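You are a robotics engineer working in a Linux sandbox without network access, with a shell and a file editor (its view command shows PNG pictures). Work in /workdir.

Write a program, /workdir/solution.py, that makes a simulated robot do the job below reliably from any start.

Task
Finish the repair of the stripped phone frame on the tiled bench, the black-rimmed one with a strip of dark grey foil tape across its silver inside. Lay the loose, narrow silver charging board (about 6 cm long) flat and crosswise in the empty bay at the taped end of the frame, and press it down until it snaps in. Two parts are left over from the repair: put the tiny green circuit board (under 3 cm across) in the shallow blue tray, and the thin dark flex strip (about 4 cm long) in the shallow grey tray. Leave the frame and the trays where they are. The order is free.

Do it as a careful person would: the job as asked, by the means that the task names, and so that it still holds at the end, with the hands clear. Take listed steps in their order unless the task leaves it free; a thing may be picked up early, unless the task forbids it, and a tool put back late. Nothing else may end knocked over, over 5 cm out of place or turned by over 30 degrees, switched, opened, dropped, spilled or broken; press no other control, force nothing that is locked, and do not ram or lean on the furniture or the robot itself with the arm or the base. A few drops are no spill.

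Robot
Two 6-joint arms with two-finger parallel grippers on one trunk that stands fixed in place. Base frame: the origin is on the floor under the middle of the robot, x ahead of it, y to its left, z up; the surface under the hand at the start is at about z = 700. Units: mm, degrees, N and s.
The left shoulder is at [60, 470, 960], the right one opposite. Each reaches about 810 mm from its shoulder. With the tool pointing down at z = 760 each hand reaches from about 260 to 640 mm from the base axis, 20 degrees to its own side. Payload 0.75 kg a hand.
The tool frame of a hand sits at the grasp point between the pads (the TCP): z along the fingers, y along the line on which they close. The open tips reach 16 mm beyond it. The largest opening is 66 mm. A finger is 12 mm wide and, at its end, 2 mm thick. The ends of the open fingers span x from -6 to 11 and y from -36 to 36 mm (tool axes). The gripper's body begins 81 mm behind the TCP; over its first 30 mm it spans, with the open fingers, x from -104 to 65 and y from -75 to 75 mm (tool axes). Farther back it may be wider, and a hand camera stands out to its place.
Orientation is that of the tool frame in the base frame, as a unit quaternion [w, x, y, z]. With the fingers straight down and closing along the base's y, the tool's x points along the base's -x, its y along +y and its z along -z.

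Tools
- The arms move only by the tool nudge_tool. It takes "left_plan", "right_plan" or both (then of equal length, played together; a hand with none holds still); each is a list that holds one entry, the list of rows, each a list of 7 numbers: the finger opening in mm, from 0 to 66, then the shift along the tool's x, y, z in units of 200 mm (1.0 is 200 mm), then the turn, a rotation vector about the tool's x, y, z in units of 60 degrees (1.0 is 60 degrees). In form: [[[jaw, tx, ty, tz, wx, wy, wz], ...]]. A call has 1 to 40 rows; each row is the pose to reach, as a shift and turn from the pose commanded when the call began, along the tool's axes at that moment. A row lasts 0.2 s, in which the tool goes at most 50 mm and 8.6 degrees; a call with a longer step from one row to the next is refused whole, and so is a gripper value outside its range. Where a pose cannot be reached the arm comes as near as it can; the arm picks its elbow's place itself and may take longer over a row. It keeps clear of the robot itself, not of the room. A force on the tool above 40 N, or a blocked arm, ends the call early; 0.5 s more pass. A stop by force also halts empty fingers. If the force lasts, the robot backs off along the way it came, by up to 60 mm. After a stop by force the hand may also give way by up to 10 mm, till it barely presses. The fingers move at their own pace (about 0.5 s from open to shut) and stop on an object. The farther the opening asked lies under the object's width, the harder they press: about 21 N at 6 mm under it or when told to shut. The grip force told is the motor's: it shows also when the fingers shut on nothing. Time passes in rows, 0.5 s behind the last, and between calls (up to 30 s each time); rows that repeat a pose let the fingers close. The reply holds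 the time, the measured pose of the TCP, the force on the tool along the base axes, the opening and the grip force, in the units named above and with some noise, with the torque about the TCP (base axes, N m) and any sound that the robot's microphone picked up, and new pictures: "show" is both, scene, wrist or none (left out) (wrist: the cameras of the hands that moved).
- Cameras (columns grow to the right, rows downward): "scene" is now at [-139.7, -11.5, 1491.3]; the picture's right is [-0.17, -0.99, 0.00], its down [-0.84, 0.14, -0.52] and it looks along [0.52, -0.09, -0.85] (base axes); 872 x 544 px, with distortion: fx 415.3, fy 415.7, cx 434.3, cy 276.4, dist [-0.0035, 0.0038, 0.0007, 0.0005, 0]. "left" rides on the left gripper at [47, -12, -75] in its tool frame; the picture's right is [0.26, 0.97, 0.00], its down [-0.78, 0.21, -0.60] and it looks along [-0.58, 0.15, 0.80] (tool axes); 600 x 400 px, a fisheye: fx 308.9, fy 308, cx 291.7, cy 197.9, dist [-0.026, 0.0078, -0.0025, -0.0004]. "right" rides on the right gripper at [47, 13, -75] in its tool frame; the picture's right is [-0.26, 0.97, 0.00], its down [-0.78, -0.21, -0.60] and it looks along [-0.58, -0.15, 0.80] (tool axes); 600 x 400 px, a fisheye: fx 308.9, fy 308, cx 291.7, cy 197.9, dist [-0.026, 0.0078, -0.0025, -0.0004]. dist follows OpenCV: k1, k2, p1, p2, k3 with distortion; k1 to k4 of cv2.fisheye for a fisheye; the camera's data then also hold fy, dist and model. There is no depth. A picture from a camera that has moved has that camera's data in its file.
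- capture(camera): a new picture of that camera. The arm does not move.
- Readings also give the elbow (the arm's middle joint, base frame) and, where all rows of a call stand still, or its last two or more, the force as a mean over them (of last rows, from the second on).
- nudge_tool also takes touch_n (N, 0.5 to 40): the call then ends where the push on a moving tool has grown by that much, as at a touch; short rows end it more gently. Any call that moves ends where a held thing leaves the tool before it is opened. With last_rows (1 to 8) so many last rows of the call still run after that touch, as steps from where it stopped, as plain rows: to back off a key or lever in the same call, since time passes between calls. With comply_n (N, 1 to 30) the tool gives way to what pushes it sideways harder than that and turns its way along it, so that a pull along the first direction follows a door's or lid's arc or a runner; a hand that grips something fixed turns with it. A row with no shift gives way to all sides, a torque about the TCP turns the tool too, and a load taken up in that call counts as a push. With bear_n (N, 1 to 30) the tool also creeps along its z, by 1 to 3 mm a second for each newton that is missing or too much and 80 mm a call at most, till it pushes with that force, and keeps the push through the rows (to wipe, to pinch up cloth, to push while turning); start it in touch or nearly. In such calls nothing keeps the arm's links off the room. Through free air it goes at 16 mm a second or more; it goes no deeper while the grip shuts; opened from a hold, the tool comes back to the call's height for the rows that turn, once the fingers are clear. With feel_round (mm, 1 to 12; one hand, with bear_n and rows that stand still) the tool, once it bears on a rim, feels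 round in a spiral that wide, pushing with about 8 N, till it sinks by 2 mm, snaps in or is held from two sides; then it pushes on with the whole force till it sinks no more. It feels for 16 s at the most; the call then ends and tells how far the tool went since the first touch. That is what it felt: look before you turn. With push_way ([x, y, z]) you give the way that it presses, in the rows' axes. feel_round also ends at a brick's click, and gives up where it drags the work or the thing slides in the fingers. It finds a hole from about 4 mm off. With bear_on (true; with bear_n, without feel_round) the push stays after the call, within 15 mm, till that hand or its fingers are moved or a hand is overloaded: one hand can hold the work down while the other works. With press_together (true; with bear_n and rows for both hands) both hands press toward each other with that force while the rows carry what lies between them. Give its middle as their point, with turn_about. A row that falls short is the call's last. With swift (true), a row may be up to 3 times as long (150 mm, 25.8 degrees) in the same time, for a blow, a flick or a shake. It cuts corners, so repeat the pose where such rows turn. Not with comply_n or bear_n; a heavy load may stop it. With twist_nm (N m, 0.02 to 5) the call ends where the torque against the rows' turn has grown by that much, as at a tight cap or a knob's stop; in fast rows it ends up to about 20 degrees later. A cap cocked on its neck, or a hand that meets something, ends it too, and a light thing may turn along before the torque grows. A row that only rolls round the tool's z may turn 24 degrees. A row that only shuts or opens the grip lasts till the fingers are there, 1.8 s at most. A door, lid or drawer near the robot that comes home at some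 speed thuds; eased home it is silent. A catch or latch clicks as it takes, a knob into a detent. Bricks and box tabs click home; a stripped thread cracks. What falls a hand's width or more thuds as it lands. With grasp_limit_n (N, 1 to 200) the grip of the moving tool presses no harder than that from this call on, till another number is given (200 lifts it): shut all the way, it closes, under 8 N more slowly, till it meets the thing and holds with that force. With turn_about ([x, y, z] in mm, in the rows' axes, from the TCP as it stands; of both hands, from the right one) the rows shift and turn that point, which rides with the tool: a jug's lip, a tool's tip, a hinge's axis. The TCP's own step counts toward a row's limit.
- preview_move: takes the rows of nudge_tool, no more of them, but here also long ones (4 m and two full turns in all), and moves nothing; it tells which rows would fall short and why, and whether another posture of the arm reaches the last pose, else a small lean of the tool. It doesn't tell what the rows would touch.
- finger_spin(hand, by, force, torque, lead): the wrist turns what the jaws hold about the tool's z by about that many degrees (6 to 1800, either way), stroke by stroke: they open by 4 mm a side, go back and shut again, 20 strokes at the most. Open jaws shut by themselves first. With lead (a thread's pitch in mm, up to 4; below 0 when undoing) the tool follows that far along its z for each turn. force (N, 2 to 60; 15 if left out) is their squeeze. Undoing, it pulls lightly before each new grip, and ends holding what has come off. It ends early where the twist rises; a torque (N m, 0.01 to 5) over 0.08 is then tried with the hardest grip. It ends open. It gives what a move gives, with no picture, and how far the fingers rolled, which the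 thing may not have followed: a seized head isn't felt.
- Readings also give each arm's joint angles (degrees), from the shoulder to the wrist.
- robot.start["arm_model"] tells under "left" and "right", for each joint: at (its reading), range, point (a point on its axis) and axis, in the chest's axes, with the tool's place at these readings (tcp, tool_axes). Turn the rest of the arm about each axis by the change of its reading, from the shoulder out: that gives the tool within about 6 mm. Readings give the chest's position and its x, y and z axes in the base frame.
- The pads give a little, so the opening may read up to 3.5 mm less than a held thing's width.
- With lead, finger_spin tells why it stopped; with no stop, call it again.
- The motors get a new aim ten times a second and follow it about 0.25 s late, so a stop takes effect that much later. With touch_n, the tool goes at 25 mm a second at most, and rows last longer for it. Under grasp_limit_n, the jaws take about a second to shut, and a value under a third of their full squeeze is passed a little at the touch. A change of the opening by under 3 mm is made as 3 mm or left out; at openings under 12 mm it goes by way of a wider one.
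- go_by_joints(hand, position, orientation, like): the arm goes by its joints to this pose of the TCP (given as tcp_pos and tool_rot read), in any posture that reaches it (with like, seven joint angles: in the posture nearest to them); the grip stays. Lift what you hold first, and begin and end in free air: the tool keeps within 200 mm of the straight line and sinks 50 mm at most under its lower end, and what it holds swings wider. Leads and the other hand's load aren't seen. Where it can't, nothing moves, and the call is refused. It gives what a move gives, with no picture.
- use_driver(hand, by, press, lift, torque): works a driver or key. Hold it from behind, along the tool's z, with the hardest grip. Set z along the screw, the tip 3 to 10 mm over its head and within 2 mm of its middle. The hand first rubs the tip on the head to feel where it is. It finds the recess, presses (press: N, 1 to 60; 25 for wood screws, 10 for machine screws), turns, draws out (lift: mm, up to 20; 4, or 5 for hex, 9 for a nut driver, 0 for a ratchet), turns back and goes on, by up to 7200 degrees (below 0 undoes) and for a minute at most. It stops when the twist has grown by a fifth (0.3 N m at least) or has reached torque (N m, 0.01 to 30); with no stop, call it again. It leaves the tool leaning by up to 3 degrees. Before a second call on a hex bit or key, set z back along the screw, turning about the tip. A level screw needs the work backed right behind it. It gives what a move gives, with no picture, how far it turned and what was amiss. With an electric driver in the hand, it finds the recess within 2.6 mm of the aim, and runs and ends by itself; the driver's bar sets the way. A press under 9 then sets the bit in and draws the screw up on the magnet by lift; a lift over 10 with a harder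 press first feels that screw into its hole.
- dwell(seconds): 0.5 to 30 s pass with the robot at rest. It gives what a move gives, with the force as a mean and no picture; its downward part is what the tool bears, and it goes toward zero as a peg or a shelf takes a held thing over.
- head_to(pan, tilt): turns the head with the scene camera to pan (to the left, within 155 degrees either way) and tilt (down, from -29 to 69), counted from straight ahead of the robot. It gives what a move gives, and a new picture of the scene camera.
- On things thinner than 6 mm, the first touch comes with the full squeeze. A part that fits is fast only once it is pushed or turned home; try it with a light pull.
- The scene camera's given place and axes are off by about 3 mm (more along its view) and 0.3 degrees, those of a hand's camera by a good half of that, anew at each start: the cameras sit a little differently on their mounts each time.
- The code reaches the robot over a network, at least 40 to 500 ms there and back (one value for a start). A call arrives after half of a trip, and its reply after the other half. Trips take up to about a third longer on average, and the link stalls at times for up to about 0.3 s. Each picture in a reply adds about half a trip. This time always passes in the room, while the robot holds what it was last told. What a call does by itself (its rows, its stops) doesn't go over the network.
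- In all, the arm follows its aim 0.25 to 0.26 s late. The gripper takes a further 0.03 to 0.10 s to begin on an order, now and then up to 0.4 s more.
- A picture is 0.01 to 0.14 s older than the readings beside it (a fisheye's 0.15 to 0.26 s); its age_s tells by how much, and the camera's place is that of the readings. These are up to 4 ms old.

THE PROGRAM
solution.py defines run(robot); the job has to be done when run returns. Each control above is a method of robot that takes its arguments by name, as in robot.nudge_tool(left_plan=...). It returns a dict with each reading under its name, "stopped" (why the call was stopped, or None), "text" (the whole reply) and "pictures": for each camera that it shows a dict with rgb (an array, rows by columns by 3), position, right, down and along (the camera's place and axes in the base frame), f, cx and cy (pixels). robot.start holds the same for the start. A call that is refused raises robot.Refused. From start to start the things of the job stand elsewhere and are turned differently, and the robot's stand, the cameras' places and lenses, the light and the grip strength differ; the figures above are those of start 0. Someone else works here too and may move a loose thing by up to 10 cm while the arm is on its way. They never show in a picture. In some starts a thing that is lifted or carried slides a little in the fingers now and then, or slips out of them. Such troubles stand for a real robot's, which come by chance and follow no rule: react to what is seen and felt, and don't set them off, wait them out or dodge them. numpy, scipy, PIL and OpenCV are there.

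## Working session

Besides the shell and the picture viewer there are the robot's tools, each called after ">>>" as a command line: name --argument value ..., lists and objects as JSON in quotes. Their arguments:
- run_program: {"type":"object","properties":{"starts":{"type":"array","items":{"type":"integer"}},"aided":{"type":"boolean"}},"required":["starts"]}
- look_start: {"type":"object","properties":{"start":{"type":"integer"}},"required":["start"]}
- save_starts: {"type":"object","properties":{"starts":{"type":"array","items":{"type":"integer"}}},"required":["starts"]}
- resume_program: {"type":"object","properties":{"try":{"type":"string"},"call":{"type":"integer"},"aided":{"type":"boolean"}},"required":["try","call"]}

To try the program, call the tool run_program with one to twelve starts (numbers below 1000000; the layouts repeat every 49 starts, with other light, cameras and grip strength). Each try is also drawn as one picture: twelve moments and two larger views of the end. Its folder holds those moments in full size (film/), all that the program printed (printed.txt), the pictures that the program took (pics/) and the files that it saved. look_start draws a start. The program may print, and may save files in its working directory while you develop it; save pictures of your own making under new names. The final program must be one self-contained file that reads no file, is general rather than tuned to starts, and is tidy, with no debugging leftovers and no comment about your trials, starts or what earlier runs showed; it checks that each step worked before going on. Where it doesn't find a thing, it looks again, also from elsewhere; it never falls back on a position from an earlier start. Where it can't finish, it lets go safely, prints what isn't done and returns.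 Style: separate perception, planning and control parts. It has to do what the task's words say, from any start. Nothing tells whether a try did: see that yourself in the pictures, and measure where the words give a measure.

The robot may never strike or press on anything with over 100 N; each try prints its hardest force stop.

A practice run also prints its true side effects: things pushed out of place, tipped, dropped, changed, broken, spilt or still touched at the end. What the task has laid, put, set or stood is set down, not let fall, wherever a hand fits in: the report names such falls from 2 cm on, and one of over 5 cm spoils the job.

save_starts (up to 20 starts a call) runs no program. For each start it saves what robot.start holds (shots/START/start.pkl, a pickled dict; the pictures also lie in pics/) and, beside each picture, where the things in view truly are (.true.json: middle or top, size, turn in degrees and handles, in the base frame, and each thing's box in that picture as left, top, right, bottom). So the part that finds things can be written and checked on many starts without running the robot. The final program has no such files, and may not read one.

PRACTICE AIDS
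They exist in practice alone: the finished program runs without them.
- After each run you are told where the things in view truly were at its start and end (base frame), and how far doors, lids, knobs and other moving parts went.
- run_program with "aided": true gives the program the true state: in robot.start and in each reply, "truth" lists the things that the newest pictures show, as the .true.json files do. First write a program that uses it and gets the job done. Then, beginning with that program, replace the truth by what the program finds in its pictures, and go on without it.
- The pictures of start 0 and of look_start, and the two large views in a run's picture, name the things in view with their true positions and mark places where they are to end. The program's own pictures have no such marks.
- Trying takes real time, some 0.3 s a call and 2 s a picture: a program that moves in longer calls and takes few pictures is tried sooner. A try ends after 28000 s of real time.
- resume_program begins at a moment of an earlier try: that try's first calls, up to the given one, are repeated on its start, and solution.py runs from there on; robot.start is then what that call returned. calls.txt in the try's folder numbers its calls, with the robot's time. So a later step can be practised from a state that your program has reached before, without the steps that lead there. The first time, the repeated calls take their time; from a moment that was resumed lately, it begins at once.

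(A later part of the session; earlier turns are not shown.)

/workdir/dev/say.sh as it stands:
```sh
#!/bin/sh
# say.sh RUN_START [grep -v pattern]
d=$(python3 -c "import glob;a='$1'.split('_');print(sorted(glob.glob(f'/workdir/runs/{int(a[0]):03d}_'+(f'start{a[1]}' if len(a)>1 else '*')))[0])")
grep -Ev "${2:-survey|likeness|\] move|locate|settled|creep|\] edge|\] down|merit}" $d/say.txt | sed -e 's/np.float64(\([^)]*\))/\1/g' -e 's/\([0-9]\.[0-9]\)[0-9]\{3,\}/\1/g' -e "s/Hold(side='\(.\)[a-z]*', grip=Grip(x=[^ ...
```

```bash
cd /workdir; cat src/a_head.py src/b_shapes.py
```

```text
"""Finish the phone repair: snap the charging board into the frame and sort the two left-over parts.

Units are mm, degrees and N. Places are in the base frame, with the bench as a level plane.
The file has five parts: geometry, shapes, perception, planning and control; the job comes last.
"""
from contextlib import suppress
from copy import copy
from dataclasses import dataclass, replace
from itertools import permutations, product
from typing import NamedTuple

import cv2
import numpy as np
from scipy.ndimage import correlate1d, map_coordinates
from scipy.spatial.transform import Rotation

BENCH_Z = 700.0
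TIP = np.array([3.8, 0.0, 16.0])   # middle between the fingers' ends, in the tool frame
TIP_HALF = 4.9                     # half the length of a finger's end along the tool's x
WIDE = 66.0                        # the fingers' largest opening
UP = np.array([0.0, 0.0, 1.0])


# ------------------------------------------------------------------ geometry

def turn(vector):
    """Rotation matrix of a rotation vector in degrees."""
    return cv2.Rodrigues(np.radians(np.asarray(vector, float)))[0]


def turn_vector(rot):
    return Rotation.from_matrix(rot).as_rotvec(degrees=True)


def angle_between(rot, other):
    return np.linalg.norm(turn_vector(rot @ other.T))


def yawed(angle):
    return turn([0.0, 0.0, angle])


def rolled(angle):
    return turn([angle, 0.0, 0.0])


def yaw_of(rot):
    return np.degrees(np.arctan2(rot[1, 0], rot[0, 0]))


def heading(angle):
    return yawed(angle)[:, 0]


def wrap(angle, period=360.0):
    return (angle + period / 2) % period - period / 2


def hand_rotation(yaw, lean=0.0):
    """Fingers down, closing across the heading yaw; lean tips them forward along that heading."""
    return yawed(yaw) @ turn([0.0, -lean, 0.0]) @ np.diag([-1.0, 1.0, -1.0])


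def tip_drop(lean):
    """How far the lowest corner of a leaning finger lies under the middle of its end."""
    return TIP_HALF * abs(np.sin(np.radians(lean)))


# ------------------------------------------------------------------ shapes

class Shape:
    """What a thing looks like from above, in its own frame.

    paint lists polygons with their colours as shares of the bench's colour, the outline first.
    edges lists straight edges as (start, end, foot, top), each with the darker side on its left:
    an upright wall that shows its foot to a camera on its bright side and its top to any other.
    """

    def __init__(self, name, height, paint, edges=(), spacing=1.0, period=360.0, thing=None):
        self.name, self.height, self.paint, self.period = name, height, paint, period
        self.thing = thing or self   # the thing as it mostly looks, if this is another look of it
        self.outline = np.array(paint[0][0], float)
        self.radius = np.linalg.norm(self.outline, axis=1).max()
        rows = []
        for start, end, foot, top in edges:
            start, end = np.array(start, float), np.array(end, float)
            length = np.linalg.norm(end - start)
            count = max(1, round(length / spacing))
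            for part in (np.arange(count) + 0.8) / (count + 0.6):
                rows.append([*(start + part * (end - start)), *((end - start) / length), foot, top])
        rows = np.array(rows).reshape(-1, 6)
        self.spots, self.ways, self.foot, self.top = rows[:, :2], rows[:, 2:4], rows[:, 4], rows[:, 5]

    def corners(self):
        return np.array([(x, y, z) for x, y in self.outline for z in (0.0, self.height)])

    def drawing(self, yaw, step, half, ground):
        """The thing turned by yaw on a plain ground, and the cells that it covers."""
        size = 2 * half + 1
        colours = np.full((4 * size, 4 * size, 3), ground, np.float32)
        cover = np.zeros((4 * size, 4 * size), np.float32)
        for corners, colour in self.paint:
            cells = 4 * (np.array(corners) @ yawed(yaw)[:2, :2].T / step + half) + 1.5
            cv2.fillPoly(colours, [np.round(16 * cells).astype(np.int32)], colour, shift=4)
            cv2.fillPoly(cover, [np.round(16 * cells).astype(np.int32)], 1.0, shift=4)
        return [cv2.resize(image, (size, size), interpolation=cv2.INTER_AREA) for image in (colours, cover)]

    def edges(self, eye):
        """Points on the edges as an eye in the thing's frame sees them, and their directions."""
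        to_eye = eye[:2] - self.spots
        outside = to_eye[:, 0] * self.ways[:, 1] - to_eye[:, 1] * self.ways[:, 0] > 0
        points = np.column_stack([self.spots, np.where(outside, self.foot, self.top)])
        return points, np.column_stack([self.ways, np.zeros(len(points))])


def ring(corners, foot, top):
    """The edges of a dark polygon whose corners run anticlockwise."""
    return [(a, b, foot, top) for a, b in zip(corners, corners[1:] + corners[:1])]


def box(x0, x1, y0, y1):
    return [(x0, y0), (x1, y0), (x1, y1), (x0, y1)]


def disc(x, y, radius):
    return [(x + radius * np.cos(angle), y + radius * np.sin(angle)) for angle in np.arange(6) * np.pi / 3]


def rounded(half_x, half_y, cut):
    x, y = half_x - cut, half_y - cut
    return [(-x, -half_y), (x, -half_y), (half_x, -y), (half_x, y),
            (x, half_y), (-x, half_y), (-half_x, y), (-half_x, -y)]


def mirrored(corners):
    return [(x, -y) for x, y in corners[::-1]]


def notched(inset):
    """The charging board's outline, drawn so far inside its edge."""
    corners = rounded(31.1 - inset, 8.05 - inset, 1.8)
    notch = [(11.5 - inset, inset - 8.05), (11.5 - inset, inset - 2.6),
             (20 + inset, inset - 2.6), (20 + inset, inset - 8.05)]
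    return corners[:1] + notch + corners[1:]


BENCH, DARK = (1.0, 1.0, 1.0), (0.33, 0.34, 0.38)
STRIP_OUTLINE = [(-21.56, -3.16), (18.26, -3.0), (20.15, 2.36), (-17.64, 3.2)]
STRIP_PAD = [(-18.4, -0.1), (-13.7, 1.9), (-12.6, -1.1), (-17.2, -3.0)]
STRIP_EDGES, STRIP_BACK_EDGES = ring(STRIP_OUTLINE, 0.0, 1.3), ring(mirrored(STRIP_OUTLINE), 0.0, 1.3)
GREEN_LABEL = box(-6.6, -3.0, 2.6, 5.5)[::-1]
GREEN_OUTLINE = [(-14.61, 1.89), (-14.42, -4.93), (-8.87, -4.36), (-7.63, -9.61), (1.27, -12.67),
                 (12.34, -12.76), (12.34, 4.94), (8.93, 10.2), (-10.28, 9.47)]
BOARD_HOLES = [disc(-25.0, 3.0, 1.1), disc(24.9, 3.05, 1.1), disc(25.8, -3.4, 1.1)]
BOARD_EDGES = [((-28, -8.1), (11.6, -8.1)), ((11.6, -8.1), (11.6, -2.8)), ((11.6, -2.8), (20.2, -2.8)),
               ((20.2, -2.8), (20.2, -8.1)), ((20.2, -8.1), (28, -8.1)), ((31.05, -5.5), (31.05, 5.5)),
               ((28, 8.1), (6, 8.1)), ((-6, 8.1), (-28, 8.1)), ((-31.05, 5.5), (-31.05, -5.5))]
PLATE_EDGES = [((10.3, -7.3), (-27, -7.3)), ((10.7, -2.5), (10.7, -6.5)), ((20.2, -2), (11.6, -2)),
               ((27.5, -7.25), (22, -7.25)), ((30, 4.5), (30, -4.5)), ((14, 7.2), (27.5, 7.2)),
               ((-27, 7.2), (-6, 7.2)), ((-30.2, -4.5), (-30.2, 4.5))]
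CONNECTOR_EDGES = [((6.2, 7), (6.2, 5.5)), ((6.6, 5.3), (12.3, 5.3))]
HOLE_EDGES = [edge for hole in BOARD_HOLES for edge in ring(hole, 2.5, 2.5)]
TAPE = box(-47.0, -29.0, -28.0, 28.0)
TAPE_EDGES, BAY_EDGE = ring(TAPE, 1.45, 1.45), ((-54, 28), (-54, -28), 1.45, 1.45)
RIM_EDGES = [((-68, -36.2), (68, -36.2), 0.0, 4.6), ((75.2, -28), (75.2, 28), 0.0, 4.6),
             ((68, 36.2), (-52, 36.2), 0.0, 4.6), ((-75.2, -5), (-75.2, -28), 0.0, 4.6)]

STRIP = Shape("flex strip", 1.3, [(STRIP_OUTLINE, DARK), (STRIP_PAD, (1.0, 0.85, 0.5))],
              STRIP_EDGES + STRIP_EDGES[1::2] + ring(STRIP_PAD, 1.1, 1.1)[:2])
STRIP_BACK = Shape(STRIP.name, 1.3, [(mirrored(STRIP_OUTLINE), DARK)],
                   STRIP_BACK_EDGES + STRIP_BACK_EDGES[1::2], thing=STRIP)
STRIP_ON_EDGE = Shape(STRIP.name, 5.8, [(box(-20, 20, -1.5, 1.5), DARK)], ring(box(-19.3, 19.3, -0.5, 0.5), 0.0, 5.8),
                      period=180.0, thing=STRIP)
GREEN = Shape("green board", 1.2,
              [(GREEN_OUTLINE, (0.4, 0.55, 0.35)), (box(-6.5, 0, -6.5, -1), DARK), (box(2, 9.5, -10, -2), DARK),
               (GREEN_LABEL, BENCH)], ring(GREEN_OUTLINE, 0.0, 1.2) + ring(GREEN_LABEL, 1.1, 1.1))
GREEN_BACK = Shape(GREEN.name, 1.2, [(mirrored(GREEN_OUTLINE), (0.4, 0.55, 0.35))],
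                   ring(mirrored(GREEN_OUTLINE), 0.0, 1.2), thing=GREEN)
BOARD = Shape("charging board", 4.0,
              [(notched(0), (0.42, 0.45, 0.48)), (notched(0.9), (0.78, 0.83, 0.92)),
               (box(-22.5, -10, -3.7, 6.5), (1.0, 1.05, 1.15)), (box(-4.3, 4, 0.7, 7.7), (1.0, 1.05, 1.15)),
               (box(6, 12.7, 5, 8), DARK)] + [(hole, DARK) for hole in BOARD_HOLES],
              [(a, b, 0.0, 1.25) for a, b in BOARD_EDGES] + HOLE_EDGES, 1.2)
BOARD_FACE = Shape("charging board's face", 4.0, BOARD.paint,
                   [(a, b, 1.1, 1.1) for a, b in PLATE_EDGES] + 2 * HOLE_EDGES, 1.2)
BOARD_MARKS = Shape("charging board's dark marks", 4.0, BOARD.paint,
                    [(a, b, 0.6, 1.2) for a, b in BOARD_EDGES + CONNECTOR_EDGES] + 4 * HOLE_EDGES, 1.2)
FRAME = Shape("phone frame", 4.6,
              [(rounded(75.2, 36.2, 4), DARK), (rounded(72.5, 33.5, 3), (0.95, 1.05, 1.1)),
               (box(-75.2, -52, -2, 36.2), (1.0, 1.05, 1.1)), (TAPE, DARK), (box(28, 72, -33, 33), (0.7, 0.77, 0.8))],
              2 * TAPE_EDGES + RIM_EDGES, 4.0)
# The metal between the tape and the bay may mirror the dark hand, and then looks like more of the tape.
FRAME_DARKENED = Shape(FRAME.name, 4.6, FRAME.paint, 2 * (TAPE_EDGES[:3] + [BAY_EDGE]) + RIM_EDGES, 4.0, thing=FRAME)
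BLUE_TRAY = Shape("blue tray", 24.0,
                  [(rounded(97, 67, 6), (0.15, 0.35, 0.65)), (rounded(86, 56, 4), (0.3, 0.65, 1.25))], period=180.0)
GREY_TRAY = Shape("grey tray", 24.0,
                  [(rounded(97, 67, 6), (0.5, 0.55, 0.62)), (rounded(86, 56, 4), (0.95, 1.05, 1.3))], period=180.0)
TRAY_WALLS = Shape("a tray's walls", 24.0, GREY_TRAY.paint,
                   ring(rounded(94.5, 64.5, 4), 24.0, 24.0) + ring(rounded(91.5, 61.5, 4), 1.0, 1.0), 4.0)
CAN = Shape("can, with a margin", 144.0, [(rounded(42, 42, 18), (0.8, 0.2, 0.2))])
STAND = Shape("robot's stand, with a margin", 142.0, [(box(-500, 184, -900, 900), DARK)])
LOOKS = {STRIP: (STRIP, STRIP_BACK, STRIP_ON_EDGE), GREEN: (GREEN, GREEN_BACK), FRAME: (FRAME, FRAME_DARKENED)}


class Fingers:
    """The outline of both fingertips at one opening, in the tool frame."""

    def __init__(self, gap):
        self.gap = gap

    def edges(self, eye):
        points, ways = [], []
        for side in (1, -1):
            y = self.gap / 2
            lines = [((8.7, y, 16), (-1.1, y, 16)), ((11.7, y + 8.4, 1), (8.7, y + 2.1, 16))]
            if abs(side * y - eye[1]) > 8:
                lines.append(((-1.1, y, 16), (-6.3, y + 1.4, 1)))
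            for start, end in np.array(lines) * [1, side, 1]:
                points.append(start + np.linspace(0.12, 0.88, 10)[:, None] * (end - start))
                ways.append(np.tile(side * (end - start) / np.linalg.norm(end - start), (10, 1)))
        return np.vstack(points), np.vstack(ways)

    def solids(self):
        """Corners of convex bodies that cover the fingers."""
        y = self.gap / 2
        blade = [(8.7, y, 16), (-1.1, y, 16), (8.7, y + 2.1, 16), (-1.1, y + 2.1, 16),
                 (19, y + 23, -34), (19, y + 2, -34), (-18.5, y + 4, -34), (-18.5, y + 23, -34)]
        root = [(x, y + out, z) for x in (-30, 21) for out in (2, 33) for z in (-36, -70)]
        return [np.array(body, float) * [1, side, 1] for body in (blade, root) for side in (1, -1)]


@dataclass
class Place:
    """Where a thing lies: its origin, its heading and the height of its underside."""
    shape: Shape
    x: float
    y: float
    yaw: float
    z: float = BENCH_Z

    @property
    def origin(self):
        return np.array([self.x, self.y, self.z])

    def point(self, x=0.0, y=0.0, z=0.0):
        return self.origin + yawed(self.yaw) @ [x, y, z]

    def local(self, points):
        return (np.asarray(points, float) - self.origin) @ yawed(self.yaw)

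    def clearance(self, points):
        """Level distance from points to the thing's bounding box; negative inside it."""
        low, high = self.shape.outline.min(0), self.shape.outline.max(0)
        local = self.local(points)[..., :2]
        over = np.maximum(low - local, local - high)
        return np.linalg.norm(np.maximum(over, 0), axis=-1) + np.minimum(over.max(-1), 0)


def distance(place, other):
    return np.hypot(place.x - other.x, place.y - other.y)


def is_near(place, other, reach, angle, period=360.0):
    return distance(place, other) < reach and abs(wrap(place.yaw - other.yaw, period)) < angle
```

```bash
cd /workdir; cat src/c_percept.py
```

```text
# ------------------------------------------------------------------ perception

NOISE = 0.03   # contrast that the bare bench shows
WORK_MIDDLE, WORK_RADIUS, WORK_X = np.array([420.0, 0.0]), 460.0, (190.0, 680.0)


@dataclass(frozen=True)
class Sign:
    """How a thing is told: the grid step and least likeness for a hand camera and for the head camera, the least
    share of its edges that must match, and the least sum of that and its likeness where it was not known to lie."""
    step: float
    likeness: float
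    far_step: float
    far_likeness: float
    matched: float = 0.0
    evidence: float = 0.0


SIGNS = {STRIP: Sign(1.0, 0.5, 2.0, 0.55, 0.57, 1.48), GREEN: Sign(1.0, 0.45, 2.0, 0.5, 0.5, 1.13),
         BOARD: Sign(1.0, 0.38, 2.0, 0.3, 0.54, 1.2), FRAME: Sign(2.0, 0.35, 3.0, 0.5, 0.68),
         BLUE_TRAY: Sign(4.0, 0.35, 5.0, 0.45), GREY_TRAY: Sign(4.0, 0.35, 5.0, 0.4)}
REACHES = (6, 4, 3, 2, 1.5, 1.5)   # pixels within which an edge is sought, round by round
# A fit may settle on edges that run beside the right ones. These shifts and turns lead on from there.
NEAR_MISSES = {STRIP: list(product((-5, 0, 5), (0,), (0, 180))),
               FRAME: sorted(product(range(-10, 11, 2), range(-10, 11, 2), (0,)), key=np.linalg.norm)}
TILTS = [(roll, 0, 0) for roll in (0, -14, 14, -28, 28)] + [(0, -9, 0), (0, 9, 0)]   # of a board on the frame's rim
TRAYS = (BLUE_TRAY, GREY_TRAY)
LARGE = (*TRAYS, FRAME)


class Picture:
    """One camera picture with its lens model and the camera's pose as the robot tells it."""

    def __init__(self, data):
        self.rgb = np.asarray(data["rgb"])
        self.grey = cv2.GaussianBlur(self.rgb.astype(np.float32).mean(2), (0, 0), 0.7)
        self.eye = np.array(data["position"], float)
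        axes = np.array([data["right"], data["down"], data["along"]], float).T
        self.axes = Rotation.from_matrix(axes).as_matrix()
        self.focal = np.array([data["f"], data.get("fy", data["f"])])
        self.centre = np.array([data["cx"], data["cy"]])
        self.dist = np.array(data["dist"], float)
        self.fisheye = data["model"] == "fisheye"
        self.hidden = np.zeros(self.grey.shape, np.uint8)
        if self.fisheye:
            rows, cols = np.indices(self.grey.shape)
            self.hidden[np.hypot(cols - self.centre[0], rows - self.centre[1]) > 0.985 * self.focal[0]] = 1

    def lens(self, points):
        """Pixels of points given in the camera's own frame."""
        x, y, z, k = points[..., 0], points[..., 1], points[..., 2], self.dist
        if self.fisheye:
            radius = np.maximum(np.hypot(x, y), 1e-9)
            angle = np.arctan2(radius, z)
            gain = angle * np.polyval([*k[3::-1], 1.0], angle ** 2) / radius
            u, v = x * gain, y * gain
        else:
            x, y = x / np.maximum(z, 1.0), y / np.maximum(z, 1.0)
            square = x * x + y * y
            gain = np.polyval([k[4], k[1], k[0], 1.0], square)
            u = x * gain + 2 * k[2] * x * y + k[3] * (square + 2 * x * x)
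            v = y * gain + 2 * k[3] * x * y + k[2] * (square + 2 * y * y)
        return np.stack([u, v], -1) * self.focal + self.centre

    def pixels(self, points):
        return self.lens((np.asarray(points, float) - self.eye) @ self.axes)

    def shows(self, pixels):
        return map_coordinates(self.hidden, pixels.T[::-1], order=0, cval=1) == 0

    def hide(self, corners):
        """Mask a convex body whose corners are given in the camera's own frame."""
        parts = np.linspace(0, 1, 8)[:, None, None, None]
        wires = (corners[:, None] * parts + corners[None] * (1 - parts)).reshape(-1, 3)
        hull = cv2.convexHull(np.clip(self.lens(wires), -3000, 3000).round().astype(np.int32))
        cv2.fillConvexPoly(self.hidden, hull, 1)
        cv2.polylines(self.hidden, [hull], True, 1, 5)

    def inside(self, edge):
        """The same picture with all that lies beyond the bench's front edge masked."""
        masked = copy(self)
        masked.hidden = self.hidden.copy()
        for y in self.eye[1] + np.arange(-120, 120, 30):
            patch = np.array([(*corner, BENCH_Z) for corner in box(edge - 40, edge, y, y + 30)])
            masked.hide((patch - self.eye) @ self.axes)
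        return masked

    def top_view(self, middle, half, step, z):
        """The level plane at height z seen from above: colours, what is visible, and the grid's offsets."""
        offsets = np.arange(-int(half / step), int(half / step) + 1) * step
        xs, ys = np.meshgrid(middle[0] + offsets, middle[1] + offsets)
        at = self.pixels(np.dstack([xs, ys, np.full_like(xs, z)])).astype(np.float32)
        spread = np.linalg.norm(at[len(at) // 2, len(at) // 2] - at[len(at) // 2, len(at) // 2 + 1])
        colours = cv2.remap(cv2.GaussianBlur(self.rgb, (0, 0), 0.35 * spread), at, None, cv2.INTER_LINEAR)
        hidden = cv2.remap(self.hidden, at, None, cv2.INTER_NEAREST, borderValue=1)
        return colours, cv2.dilate(hidden, np.ones((3, 3), np.uint8)) == 0, offsets

    def colours(self, points):
        """Colours at those of the points that are visible."""
        at = self.pixels(points)
        at = at[self.shows(at)].round().astype(int)
        return self.rgb[at[:, 1], at[:, 0]].astype(float)


def find_steps(picture, pixels, normals, reach):
    """Along each normal, the offset and the height of the strongest step from dark to bright."""
    offsets = np.arange(-reach - 1, reach + 1.01, 0.5)
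    at = pixels[:, None] + offsets[None, :, None] * normals[:, None]
    profile = map_coordinates(picture.grey, [at[..., 1], at[..., 0]], order=1, mode="nearest")
    slope, offsets = profile[:, 2:] - profile[:, :-2], offsets[1:-1]
    best = np.argmax((slope * np.exp(-0.35 * (offsets / reach) ** 2))[:, 1:-1], 1) + 1
    before, peak, after = (slope[np.arange(len(best)), best + k] for k in (-1, 0, 1))
    shift = 0.5 * (before - after) / np.minimum(before - 2 * peak + after, -1e-6)
    return offsets[best] + 0.5 * np.clip(shift, -1, 1), np.where((peak >= before) & (peak >= after), peak, 0.0)


@dataclass
class Fit:
    values: np.ndarray
    covariance: np.ndarray
    seen: float      # share of the shape's edge points that the picture shows
    matched: float   # share of those that lie on an edge of the picture


class Sighting(NamedTuple):
    place: Place
    fit: Fit
    likeness: float

    def merit(self):
        """How well it is borne out; a thing is likelier to have its usual look."""
        shape = self.place.shape
        edges = self.fit.matched * min(self.fit.seen / 0.7, 1.0) * (1.0 if shape is shape.thing else 0.9)
        return edges if shape.thing is FRAME else edges + 0.7 * self.likeness


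def fit_edges(picture, shape, pose, prior, covariance, reaches, start=None):
    """Adjust values, from start or from their Gaussian prior, until the shape's edges lie on those of the picture.

    pose(values) gives the shape's rotation and origin in the camera's frame.
    """
    values, stiffness = np.array(prior if start is None else start), np.linalg.inv(covariance)

    def project(trial, points):
        rot, origin = pose(trial)
        return picture.lens(points @ rot.T + origin)

    for reach in reaches:
        rot, origin = pose(values)
        points, ways = shape.edges(-rot.T @ origin)
        pixels = project(values, points)
        along = project(values, points + 0.1 * ways) - pixels
        normals = along[:, ::-1] * [-1, 1] / np.linalg.norm(along, axis=1, keepdims=True)
        offsets, heights = find_steps(picture, pixels, normals, reach)
        seen = picture.shows(pixels)
        used = seen & (heights > 2.5)
        found = pixels + offsets[:, None] * normals
        slopes = np.array([((project(values + 1e-3 * unit, points) - pixels) * normals).sum(1) / 1e-3
                           for unit in np.eye(len(values))]).T
        scale = max(0.35, reach / 4)
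        for _ in range(5):
            misses = ((project(values, points) - found) * normals).sum(1)
            weights = used / (1 + (misses / scale) ** 2) / (1.4 * scale) ** 2
            information = slopes.T @ (slopes * weights[:, None]) + stiffness
            values -= np.linalg.solve(information, slopes.T @ (weights * misses) + stiffness @ (values - prior))
    matched = (used & (np.abs(misses) < 0.7)).sum() / max(seen.sum(), 1)
    return Fit(values, np.linalg.inv(information), seen.mean(), matched)


def contrasts(colours, visible, reach):
    """Brightness and two hues of each cell against its surroundings, which takes out shade and glare."""
    mix = np.array([[1 / 3, 1 / 3, 1 / 3], [1.2, 0.0, -1.2], [-1.0, 2.0, -1.0]], np.float32)
    weight = visible.astype(np.float32)[..., None]
    values = cv2.GaussianBlur(np.log(colours + 0.08) @ mix.T, (0, 0), 0.6) * weight
    around = cv2.GaussianBlur(values, (0, 0), reach) / (cv2.GaussianBlur(weight, (0, 0), reach)[..., None] + 1e-3)
    return (values - around) * weight


def candidates(picture, shape, middle, radius, step, count, z=BENCH_Z, ground=BENCH):
    """The places within radius of middle that look most like the shape, as (likeness, place), best first."""
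    reach = max(0.12 * shape.radius / step, 2.0)
    half = int(shape.radius / step + 1.5 * reach) + 1
    yaws = np.linspace(0, shape.period, int(np.radians(shape.period) * shape.radius / (2 * step)) + 6, endpoint=False)
    colours, visible, offsets = picture.top_view(middle, radius + (half + 1) * step, step, z + 0.4 * shape.height)
    field = contrasts(colours.astype(np.float32) / 130, visible, reach)
    energy, scores = (field ** 2).sum(2) + NOISE ** 2, []
    for yaw in yaws:
        drawing, cover = shape.drawing(yaw, step, half, ground)
        zone = (cv2.GaussianBlur(cover, (0, 0), reach) > 0.06).astype(np.float32)
        pattern = contrasts(drawing, np.ones(cover.shape, bool), reach) * zone[..., None]
        pattern /= np.linalg.norm(pattern)
        shown = 1.0
        if picture.fisheye:
            shown = cv2.matchTemplate(visible.astype(np.float32), (pattern ** 2).sum(2), cv2.TM_CCORR)
        scores.append(cv2.matchTemplate(field, pattern, cv2.TM_CCORR)
                      / np.sqrt(cv2.matchTemplate(energy, zone, cv2.TM_CCORR) * np.maximum(shown, 0.55)))
    scores, found = np.array(scores), []
    near = max(2, int(0.4 * shape.radius / step))
    for _ in range(count):
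        k, row, col = np.unravel_index(scores.argmax(), scores.shape)
        place = Place(shape, middle[0] + offsets[col + half], middle[1] + offsets[row + half], yaws[k], z)
        found.append((float(scores[k, row, col]), place))
        alike = np.abs(wrap(yaws - yaws[k], shape.period)) < 100
        scores[alike, max(0, row - near):row + near + 1, max(0, col - near):col + near + 1] = 0
    return found


def edge_candidates(picture, shape, middle, radius, count):
    """The poses within radius of middle in which a shape's edges best meet those of the picture.

    Each comes as (likeness, rotation, origin). The ground may be any, and the shape may lean on something.
    """
    step, found = 0.5, []
    half = int(shape.radius / step) + 3
    colours, visible, offsets = picture.top_view(middle, radius + (half + 1) * step, step, middle[2] + shape.top.mean())
    grey = cv2.GaussianBlur(np.log(colours.mean(2, dtype=np.float32) + 10), (0, 0), 1.0)
    slopes = np.dstack(np.gradient(grey)[::-1]) * visible[..., None]
    slopes /= np.linalg.norm(slopes, axis=2, keepdims=True) + 0.04
    slant = (middle - picture.eye)[:2] / (picture.eye - middle)[2]
    for yaw, tilt in product(range(0, 360, 2), TILTS):
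        rot, pattern = yawed(yaw) @ turn(tilt), np.zeros((2 * half + 1, 2 * half + 1, 2), np.float32)
        spots = shape.spots @ (rot[:2, :2] + np.outer(slant, rot[2, :2])).T
        cols, rows = np.clip(spots / step + half, 0, 2 * half).round().astype(int).T
        np.add.at(pattern, (rows, cols), (shape.ways[:, ::-1] * [1, -1]) @ yawed(yaw)[:2, :2].T / len(rows))
        scores = cv2.matchTemplate(slopes, pattern, cv2.TM_CCORR)
        row, col = np.unravel_index(scores.argmax(), scores.shape)
        found.append((scores[row, col], rot, middle + [offsets[col + half], offsets[row + half], 0.0]))
    distinct = []
    for likeness, rot, origin in sorted(found, key=lambda option: -option[0])[:60]:
        if all(np.linalg.norm(origin - at) > 2.5 or angle_between(rot, other) > 5 for _, other, at in distinct):
            distinct.append((likeness, rot, origin))
    trace("edge likeness", [(round(float(a), 2), round(p[0]), round(p[1]), round(yaw_of(r))) for a, r, p in distinct[:4]])
    return distinct[:count]


def find_bench_edge(picture, y, low, high):
    """The bench's front edge between two values of x: where it crosses y and its slant in degrees, or None.

    Narrow strips of the top view vote for each sharp step in them, and the straight line with most votes wins.
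    """
    step, middle = (picture.eye[2] - BENCH_Z) / 260, (low + high) / 2
    colours, visible, offsets = picture.top_view((middle, y), max(high - middle, 150 * step) + 12 * step, step, BENCH_Z)

    def strips(cells):
        return cells[:len(cells) // 8 * 8].reshape(-1, 8, *cells.shape[1:]).mean(1)

    seen = cv2.erode((strips(visible) == 1).astype(np.uint8), np.ones((1, 13), np.uint8)).astype(float)
    side = np.array([1.0, 1.0, 0.3, -0.2, -0.3, -0.27])
    sharp = (correlate1d(strips(np.log(colours + 12.0)), np.r_[-side[::-1], 0.0, side], axis=1) ** 2).sum(2)
    slants = np.arange(-12, 12.01, 0.2)
    cols = np.arange(len(offsets)) + np.outer(np.tan(np.radians(slants)), strips(offsets) / step)[..., None]
    rows = np.broadcast_to(np.arange(len(seen))[:, None], cols.shape)
    votes, voters = (map_coordinates(cells, [rows, cols], order=1).sum(1)
                     for cells in (seen * sharp / (sharp + 0.0225), seen))
    scores = votes / (voters + 3) * (np.abs(offsets) <= high - middle)
    k, col = np.unravel_index(scores.argmax(), scores.shape)
    # Where the bench's front face shows, its lower edge makes a second line a little farther out.
    inner = scores[max(0, k - 4):k + 5].max(0) * (offsets > offsets[col] + 2.5) * (offsets < offsets[col] + 12)
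    crossing = middle + offsets[inner.argmax() if inner.max() > 0.8 * scores[k, col] else col]
    trace("edge", scores[k, col], middle + offsets[col], inner.max(), crossing, slants[k])
    return (crossing, slants[k]) if scores[k, col] > 0.5 else None


class HandEye:
    """A hand camera, and the running estimate of how far the hand truly lies from its readings.

    The error is a shift of the fingertips and a turn about them. Every thing that is seen lying
    on the level bench tells the tilt and the height of the hand, and so improves it.
    """

    def __init__(self, side, start):
        picture = Picture(start["pictures"][side])
        tcp, rot = tool_reading(start, side)
        self.side = side
        self.given_eye, self.mount_axes = rot.T @ (picture.eye - tcp), rot.T @ picture.axes
        self.mount_eye, self.calibration = self.given_eye, 0.5
        self.calibrate(picture, start[side + "_finger_gap"])
        self.error = np.zeros(6)
        self.covariance = np.diag(np.square([1.0, 1.0, 5.0, 3.0, 3.0, 3.0]))
        self.last_tip, self.last_rot = tcp, rot

    def calibrate(self, picture, gap):
        """Find the camera's true place on the hand from the wide open fingertips; the best picture counts."""
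        fit = fit_edges(picture, Fingers(gap), lambda values: (self.mount_axes.T, -self.mount_axes.T @ values),
                        self.given_eye, np.eye(3) * 16.0, (14, 9, 5, 3, 2, 2))
        if fit.matched > self.calibration:
            self.mount_eye, self.calibration = fit.values, fit.matched

    def true_pose(self, tip, rot, error=None):
        error = self.error if error is None else error
        return tip + error[:3], turn(error[3:]) @ rot

    def read_pose(self, tip, rot):
        return tip - self.error[:3], turn(self.error[3:]).T @ rot

    def picture(self, reply):
        """The hand's picture in a reply, with the fingers masked."""
        picture, gap = Picture(reply["pictures"][self.side]), reply[self.side + "_finger_gap"]
        if gap > 60 and self.calibration < 0.8:
            self.calibrate(picture, gap)
        picture.read_rot = picture.axes @ self.mount_axes.T
        picture.read_tip = np.array(reply[self.side + "_tcp_pos"]) + picture.read_rot @ TIP
        for body in Fingers(gap).solids():
            picture.hide((body - self.mount_eye) @ self.mount_axes)
        way = np.linalg.norm(picture.read_tip - self.last_tip) / 100
        way += angle_between(picture.read_rot, self.last_rot) / 15
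        self.last_tip, self.last_rot = picture.read_tip, picture.read_rot
        self.covariance = self.covariance + np.diag(
            np.square([0.05, 0.05, 0.5, 0.08, 0.08, 0.1]) + way * np.square([0.1, 0.1, 1.5, 0.6, 0.6, 0.3]))
        self.aim(picture)
        return picture

    def camera_pose(self, picture, error):
        tip, rot = self.true_pose(picture.read_tip, picture.read_rot, error)
        return tip + rot @ (self.mount_eye - TIP), rot @ self.mount_axes

    def aim(self, picture):
        picture.eye, picture.axes = self.camera_pose(picture, self.error)

    def fit(self, picture, guess, reaches, earlier=None):
        """Fit the hand's error, from where an earlier fit left it, and a level thing's place; nothing is kept yet."""
        def pose(values):
            eye, axes = self.camera_pose(picture, values[:6])
            return axes.T @ yawed(values[8]), axes.T @ ([values[6], values[7], guess.z] - eye)

        prior = np.r_[self.error, guess.x, guess.y, guess.yaw]
        covariance = np.diag(np.square([0.0] * 6 + [8.0, 8.0, 6.0]))
        covariance[:6, :6] = self.covariance
        start = np.r_[earlier.values[:6], prior[6:]] if earlier else prior
        fit = fit_edges(picture, guess.shape, pose, prior, covariance, reaches, start)
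        return Place(guess.shape, *fit.values[6:], guess.z), fit

    def keep(self, picture, fit):
        self.error, self.covariance = fit.values[:6], fit.covariance[:6, :6]
        self.aim(picture)

    def correct(self, index, change, doubt):
        """Take in a measurement, with so much doubt, by which one of the error's values should change."""
        gain = self.covariance[index] / (self.covariance[index, index] + doubt ** 2)
        self.error = self.error + gain * change
        self.covariance = self.covariance - np.outer(gain, self.covariance[index])

    def bench_edge(self, picture, low, high):
        """The x of the bench's front edge, or None. The edge runs along y, and so tells the hand's heading."""
        self.aim(picture)
        tip = self.true_pose(picture.read_tip, picture.read_rot)[0]
        line = find_bench_edge(picture, tip[1], low, high)
        if line is None:
            return None
        self.correct(5, line[1], 0.8)
        self.aim(picture)
        return tip[0] + (line[0] - tip[0]) * np.cos(np.radians(line[1]))

    def sightings(self, picture, known, found):
        """Fits of a thing from where it was known to lie and from the places (likeness, place) that look like it."""
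        def sighting(guess, reaches, earlier=None):
            place, fit = self.fit(picture, guess, reaches, earlier)
            likenesses = [likeness for likeness, other in found if is_near(place, other, 9, 15, 180)]
            return Sighting(place, fit, max(likenesses + [SIGNS[thing].likeness]))

        thing, tried = known.shape.thing, []
        for wider in ((), (9, 6), (12, 9)) if thing in (BOARD, FRAME) else ((),):
            tried += [sighting(guess, wider + REACHES) for guess in [place for _, place in found] + [known]]
            best = max(tried, key=Sighting.merit)
            if best.fit.matched > 0.8:
                break
        for x, y, flip in NEAR_MISSES.get(thing, ()):
            guess = Place(known.shape, *best.place.point(x, y)[:2], best.place.yaw + flip, known.z)
            tried.append(sighting(guess, REACHES, best.fit))
            if thing is FRAME and tried[-1].fit.matched > 0.82:
                break
        return tried

    def locate(self, picture, known, radius, free, ground=BENCH):
        """Where a thing lies now, given where it was last seen; None if the picture does not show it.

        free(place) tells whether it can lie there. It may have fallen on another side.
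        """
        thing, tried = known.shape.thing, []
        sign = SIGNS[thing]
        for shape in LOOKS.get(thing, [thing]):
            found = candidates(picture, shape, known.origin, radius, sign.step, 4, known.z, ground)
            trace('likeness', shape.name, [(round(a, 2), round(p.x), round(p.y), round(p.yaw)) for a, p in found])
            found = [(likeness, place) for likeness, place in found if likeness > sign.likeness and free(place)]
            if not len(shape.spots):
                return found[0][1] if found else None
            tried += self.sightings(picture, replace(known, shape=shape), found)
            place, fit, likeness = max(tried, key=Sighting.merit)
            trace("locate", LOOKS.get(thing, [thing]).index(place.shape), place, "like", likeness, "seen", fit.seen, "matched", fit.matched, fit.values[2:5], np.sqrt(np.diag(fit.covariance))[2:5])
            if fit.matched > 0.77:
                break
        credible = is_near(place, known, 5, 5) or likeness + fit.matched > sign.evidence
        shown = fit.matched > sign.matched and fit.seen > (0.3 if thing is FRAME else 0.4)
        if credible and shown and (place.shape not in (BOARD, STRIP_ON_EDGE) or free(place)):
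            self.keep(picture, fit)
            return place
        self.covariance = self.covariance + np.diag(np.square([0.0, 0.0, 1.5, 0.8, 0.8, 0.0]))
        return None


class BoardFit:
    """The charging board's pose, fitted near a guess by one set of its edges.

    doubt tells how well its height and its tilt are known.
    """

    def __init__(self, picture, shape, rot, origin, doubt):
        def in_camera(values):
            return picture.axes.T @ rot @ turn(values[3:]), picture.axes.T @ (origin + rot @ values[:3] - picture.eye)

        self.picture, self.in_camera = picture, in_camera
        self.spread = np.diag(np.square([2.0, 2.0, 0.7 * doubt, 2.0 * doubt, 2.0 * doubt, 3.0]))
        fit = fit_edges(picture, shape, in_camera, np.zeros(6), self.spread, (4, 3, 2, 1.5, 1.5))
        self.values, self.seen, self.matched = fit.values, fit.seen, fit.matched
        self.rot, self.origin = rot @ turn(fit.values[3:]), origin + rot @ fit.values[:3]

    def merit(self, likeness, other):
        """How well the likeness of the guess, the fitted edges and another set of edges bear the pose out."""
        check = fit_edges(self.picture, other, self.in_camera, self.values, self.spread, (1.5,))
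        trace("merit", likeness, self.matched, check.matched, self.seen)
        return (likeness + self.matched + check.matched) * min(1.0, 0.55 + 0.6 * self.seen)

    def mask(self):
        self.picture.hide((BOARD.corners() @ self.rot.T + self.origin - self.picture.eye) @ self.picture.axes)


def locate_on_frame(picture, middle, radius):
    """Where the charging board lies on the frame or leans on it, within radius of middle; None if it does not show.

    It is sought by its bright face and then, as it may be turned from the light, by its dark marks.
    """
    top, best = 1.5, None
    for shape, other in permutations((BOARD_FACE, BOARD_MARKS)):
        if top < 1.75:
            for likeness, rot, origin in edge_candidates(picture, shape, np.r_[middle[:2], BENCH_Z + 3], radius, 12):
                fit = BoardFit(picture, shape, rot, origin, 2.5)
                if (merit := fit.merit(likeness, other)) > top:
                    top, best = merit, fit
    trace("track", top, best and (best.values, best.seen, best.matched))
    return best and Place(BOARD, *best.origin[:2], yaw_of(best.rot), max(best.origin[2], BENCH_Z + 1))


def locate_tray(picture, known):
    """A tray's place next to the known one, set right by its rim and its base as far as a hand's picture shows them."""
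    colours = cv2.GaussianBlur(np.log(picture.rgb + 10.0), (0, 0), 0.8)
    field = 0.3 * colours.mean(2) + 3j * (colours[..., 2] - colours[..., 0])   # hue counts most, for shadows
    field[picture.hidden > 0] = np.nan
    eye = known.local(picture.eye)
    points, ways = TRAY_WALLS.edges(eye)
    across, weights = 1.2 * np.cross(ways, UP), (150 / np.linalg.norm(points - eye, axis=1)) ** 2
    shifts = np.array(list(product(range(-24, 25, 2), range(-24, 25, 2), (0,))))
    top, best = 8.0, known
    for angle in (-4, -2, 0, 2, 4):
        rot = yawed(known.yaw + angle)
        sides = [known.origin + shifts[:, None] + side @ rot.T for side in (points - across, points + across)]
        inner, outer = (map_coordinates(field, picture.pixels(side).T[::-1], order=0, cval=np.nan) for side in sides)
        scores = weights @ np.nan_to_num(np.log1p(np.abs(inner - outer) / 0.2) - 0.5)
        scores -= (shifts ** 2).sum(1) / 60 + (angle / 3) ** 2
        if scores.max() > top:
            top = scores.max()
            best = Place(known.shape, *(known.origin + shifts[scores.argmax()])[:2], known.yaw + angle)
    return best


class BoardInHand:
    """The charging board's pose in the fingers, followed by sight as it may slide there.

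    It may also hang rolled about its length. That is left so, for it falls flat when it is let go.
    """

    def __init__(self, place, tip, rot):
        self.rot, self.origin, self.roll = rot.T @ yawed(place.yaw), rot.T @ (place.origin - tip), 0.0

    def pose(self, tip, rot):
        return rot @ self.rot, tip + rot @ self.origin

    def hand_pose(self, place, height):
        """The pose of the hand that holds the board's lower edge level, so high over a place."""
        rot, hang = yawed(place.yaw) @ self.rot.T, np.abs(BOARD.outline @ rolled(self.roll)[2, :2]).max()
        return place.origin + (height + hang) * UP - rot @ self.origin, rot

    def follow(self, eye, picture):
        """Take in a picture, and tell whether the board shows in it. Its height and slope show less and count less."""
        facing, at = self.pose(*eye.true_pose(picture.read_tip, picture.read_rot))
        shifts, best = sorted(product(range(-4, 5, 2), range(-4, 5, 2), (0,)), key=np.linalg.norm), None
        for shift, roll in product(shifts, (self.roll, 0, -12, 12, -24, 24)):
            fit = BoardFit(picture, BOARD_FACE, facing @ rolled(roll), at + facing @ shift, 1.0)
            if fit.seen > 0.3 and fit.matched > (best.matched + 0.05 if best else 0.5):
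                best = fit
                if fit.matched > 0.75:
                    break
        if best:
            best.mask()
            yaw, slope, self.roll = Rotation.from_matrix(facing.T @ best.rot).as_euler("ZYX", degrees=True)
            self.origin = self.origin + self.rot @ ((best.origin - at) @ facing * [1.0, 1.0, 0.4])
            self.rot = self.rot @ turn([0.0, 0.4 * slope, yaw])
            trace("roll", self.roll, best.seen, best.matched)
        return best is not None


def survey(picture):
    """The likely places of each thing in a picture of the head camera, best first."""
    likely = {}
    for shape in (*LARGE, GREEN, STRIP, BOARD):
        sign = SIGNS[shape]
        found = candidates(picture, shape, WORK_MIDDLE, WORK_RADIUS, sign.far_step, 3 if shape in LARGE else 12)
        taken = [places[0] for other, places in likely.items() if places and other in LARGE]
        trace("survey", [(round(a, 2), round(p.x), round(p.y)) for a, p in found[:5]])
        likely[shape] = [place for likeness, place in found
                         if likeness > sign.far_likeness and WORK_X[0] < place.x < WORK_X[1]
                         and all(other.clearance(place.origin) > 6 for other in taken)
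                         and (shape in LARGE or lies_free(picture, place))][:3]
    return likely


def lies_free(picture, place):
    """Whether the bright bench shows on most sides of a place."""
    around = np.array([place.origin + (place.shape.radius + 6) * heading(angle) for angle in range(0, 360, 15)])
    colours, _, _ = picture.top_view(WORK_MIDDLE, 200, 10.0, BENCH_Z)
    brightness = picture.colours(around).mean(1)
    return (brightness > 0.5 * np.percentile(colours.mean(2), 70)).sum() > 0.7 * len(around)


def find_cans(picture):
    """The places of upright red cans in a picture of the head camera."""
    votes = []
    for height in np.linspace(-10, 110, 8):
        colours, visible, offsets = picture.top_view(WORK_MIDDLE, 620, 6.0, BENCH_Z + height)
        votes.append(visible & (colours[..., 0] > 1.8 * colours[..., 1:].max(2) + 5))
    score, cans = cv2.blur(np.mean(votes, 0), (7, 7)), []
    while score.max() > 0.35 and len(cans) < 3:
        row, col = np.unravel_index(score.argmax(), score.shape)
        cans.append(Place(CAN, WORK_MIDDLE[0] + offsets[col], WORK_MIDDLE[1] + offsets[row], 0.0))
        cv2.circle(score, (int(col), int(row)), 25, 0.0, -1)
    return cans


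def tool_reading(reply, side):
    w, x, y, z = reply[side + "_tool_rot"]
    return np.array(reply[side + "_tcp_pos"], float), Rotation.from_quat([x, y, z, w]).as_matrix()
```

```bash
cd /workdir; dev/say.sh 54_119 'survey|likeness|locate|TROUBLE' | awk -F'[][]' '$2<=34' | cut -c1-200 | head -60; ls runs/054_start119/pics | head -20
```

```text
[4] move left [ 380. 260. 1040.] miss [-0.01 0.26 4.16]
[5] move right [ 380. -260. 1040.] miss [-0.47 -0.78 1.19]
[9] move right [ 265.66 -341.48 790. ] miss [0.72 0.24 0.3 ]
[11] move right [ 441.86 -333.63 790. ] miss [-0.07 0.24 0.61]
[12] tray grey tray(446.0,-238.0,10.8) err(6.0,1.0,-178)
[12] tray grey tray(446.0,-238.0,10.8) err(6.0,1.0,-178)
[13] move right [ 275.21 -192.03 790. ] miss [ 1.33 0.37 -0.3 ]
[14] tray grey tray(446.0,-238.0,10.8) err(6.0,1.0,-178)
[14] tray grey tray(446.0,-238.0,10.8) err(6.0,1.0,-178)
[15] move right [ 447.42 -184.06 790. ] miss [-0.5 0.26 0.81]
[16] tray grey tray(448.0,-232.0,10.8) err(8.0,7.0,-178)
[16] tray grey tray(448.0,-232.0,10.8) err(8.0,7.0,-178)
[17] move right [281.59 -36.07 790. ] miss [ 1.13 -0.22 1.5 ]
[19] move right [426.03 -60.4 790. ] miss [-0.01 1.02 2.28]
[20] saw phone frame(398.4,55.8,268.1) err(-0.6,10.8,0)
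[20] merit 0.25 0.23 0.01 1.0
[20] merit 0.25 0.28 0.01 1.0
[20] merit 0.25 0.25 0.01 1.0
[20] merit 0.25 0.25 0.0 1.0
[20] merit 0.24 0.24 0.0 1.0
[20] merit 0.24 0.21 0.0 1.0
[20] merit 0.24 0.2 0.0 1.0
[20] merit 0.23 0.24 0.01 1.0
[20] merit 0.22 0.24 0.0 1.0
[20] merit 0.22 0.25 0.0 1.0
[20] merit 0.22 0.24 0.0 1.0
[20] merit 0.21 0.26 0.0 1.0
[20] merit 0.25 0.2 0.06 0.92
[20] merit 0.24 0.15 0.1 0.87
[20] merit 0.24 0.16 0.04 1.0
[20] merit 0.24 0.13 0.07 1.0
[20] merit 0.24 0.17 0.06 1.0
[20] merit 0.24 0.21 0.03 0.97
[20] merit 0.23 0.15 0.04 1.0
[20] merit 0.23 0.2 0.05 0.87
[20] merit 0.23 0.18 0.07 1.0
[20] merit 0.22 0.24 0.15 1.0
[20] merit 0.22 0.12 0.06 1.0
[20] merit 0.22 0.25 0.04 0.73
[20] track 1.5 None
[21] move right [426.14 -59.4 870. ] miss [ 0.85 0.22 -0.21]
[22] move right [ 380. -260. 1040.] miss [0.16 0.89 0.21]
[23] move left [275.21 192.03 790. ] miss [ 0.21 1.13 -1.38]
[25] move left [447.42 184.05 790. ] miss [0.46 0.6 2.19]
[26] tray blue tray(478.0,257.0,66.2) err(4.0,2.0,-3)
[26] tray blue tray(478.0,257.0,66.2) err(4.0,2.0,-3)
[26] tray blue tray(470.0,257.0,68.2) err(-4.0,2.0,-1)
[26] saw phone frame(394.1,48.9,265.7) err(-4.9,3.9,-2)
[26] merit 0.34 0.25 0.08 1.0
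[26] merit 0.34 0.24 0.09 1.0
[26] merit 0.34 0.32 0.1 1.0
[26] merit 0.33 0.28 0.12 1.0
[26] merit 0.33 0.3 0.13 1.0
[26] merit 0.33 0.31 0.05 1.0
[26] merit 0.32 0.35 0.1 1.0
[26] merit 0.32 0.28 0.09 1.0
[26] merit 0.32 0.31 0.08 1.0
[26] merit 0.31 0.28 0.1 1.0
[26] merit 0.31 0.27 0.04 1.0
[26] merit 0.31 0.31 0.05 1.0
000_left.json
000_left.png
000_right.json
000_right.png
000_scene.json
000_scene.png
006_scene.json
006_scene.png
007_scene.json
007_scene.png
008_scene.json
008_scene.png
011_right.json
011_right.png
014_right.json
014_right.png
017_right.json
017_right.png
020_right.json
020_right.png
```

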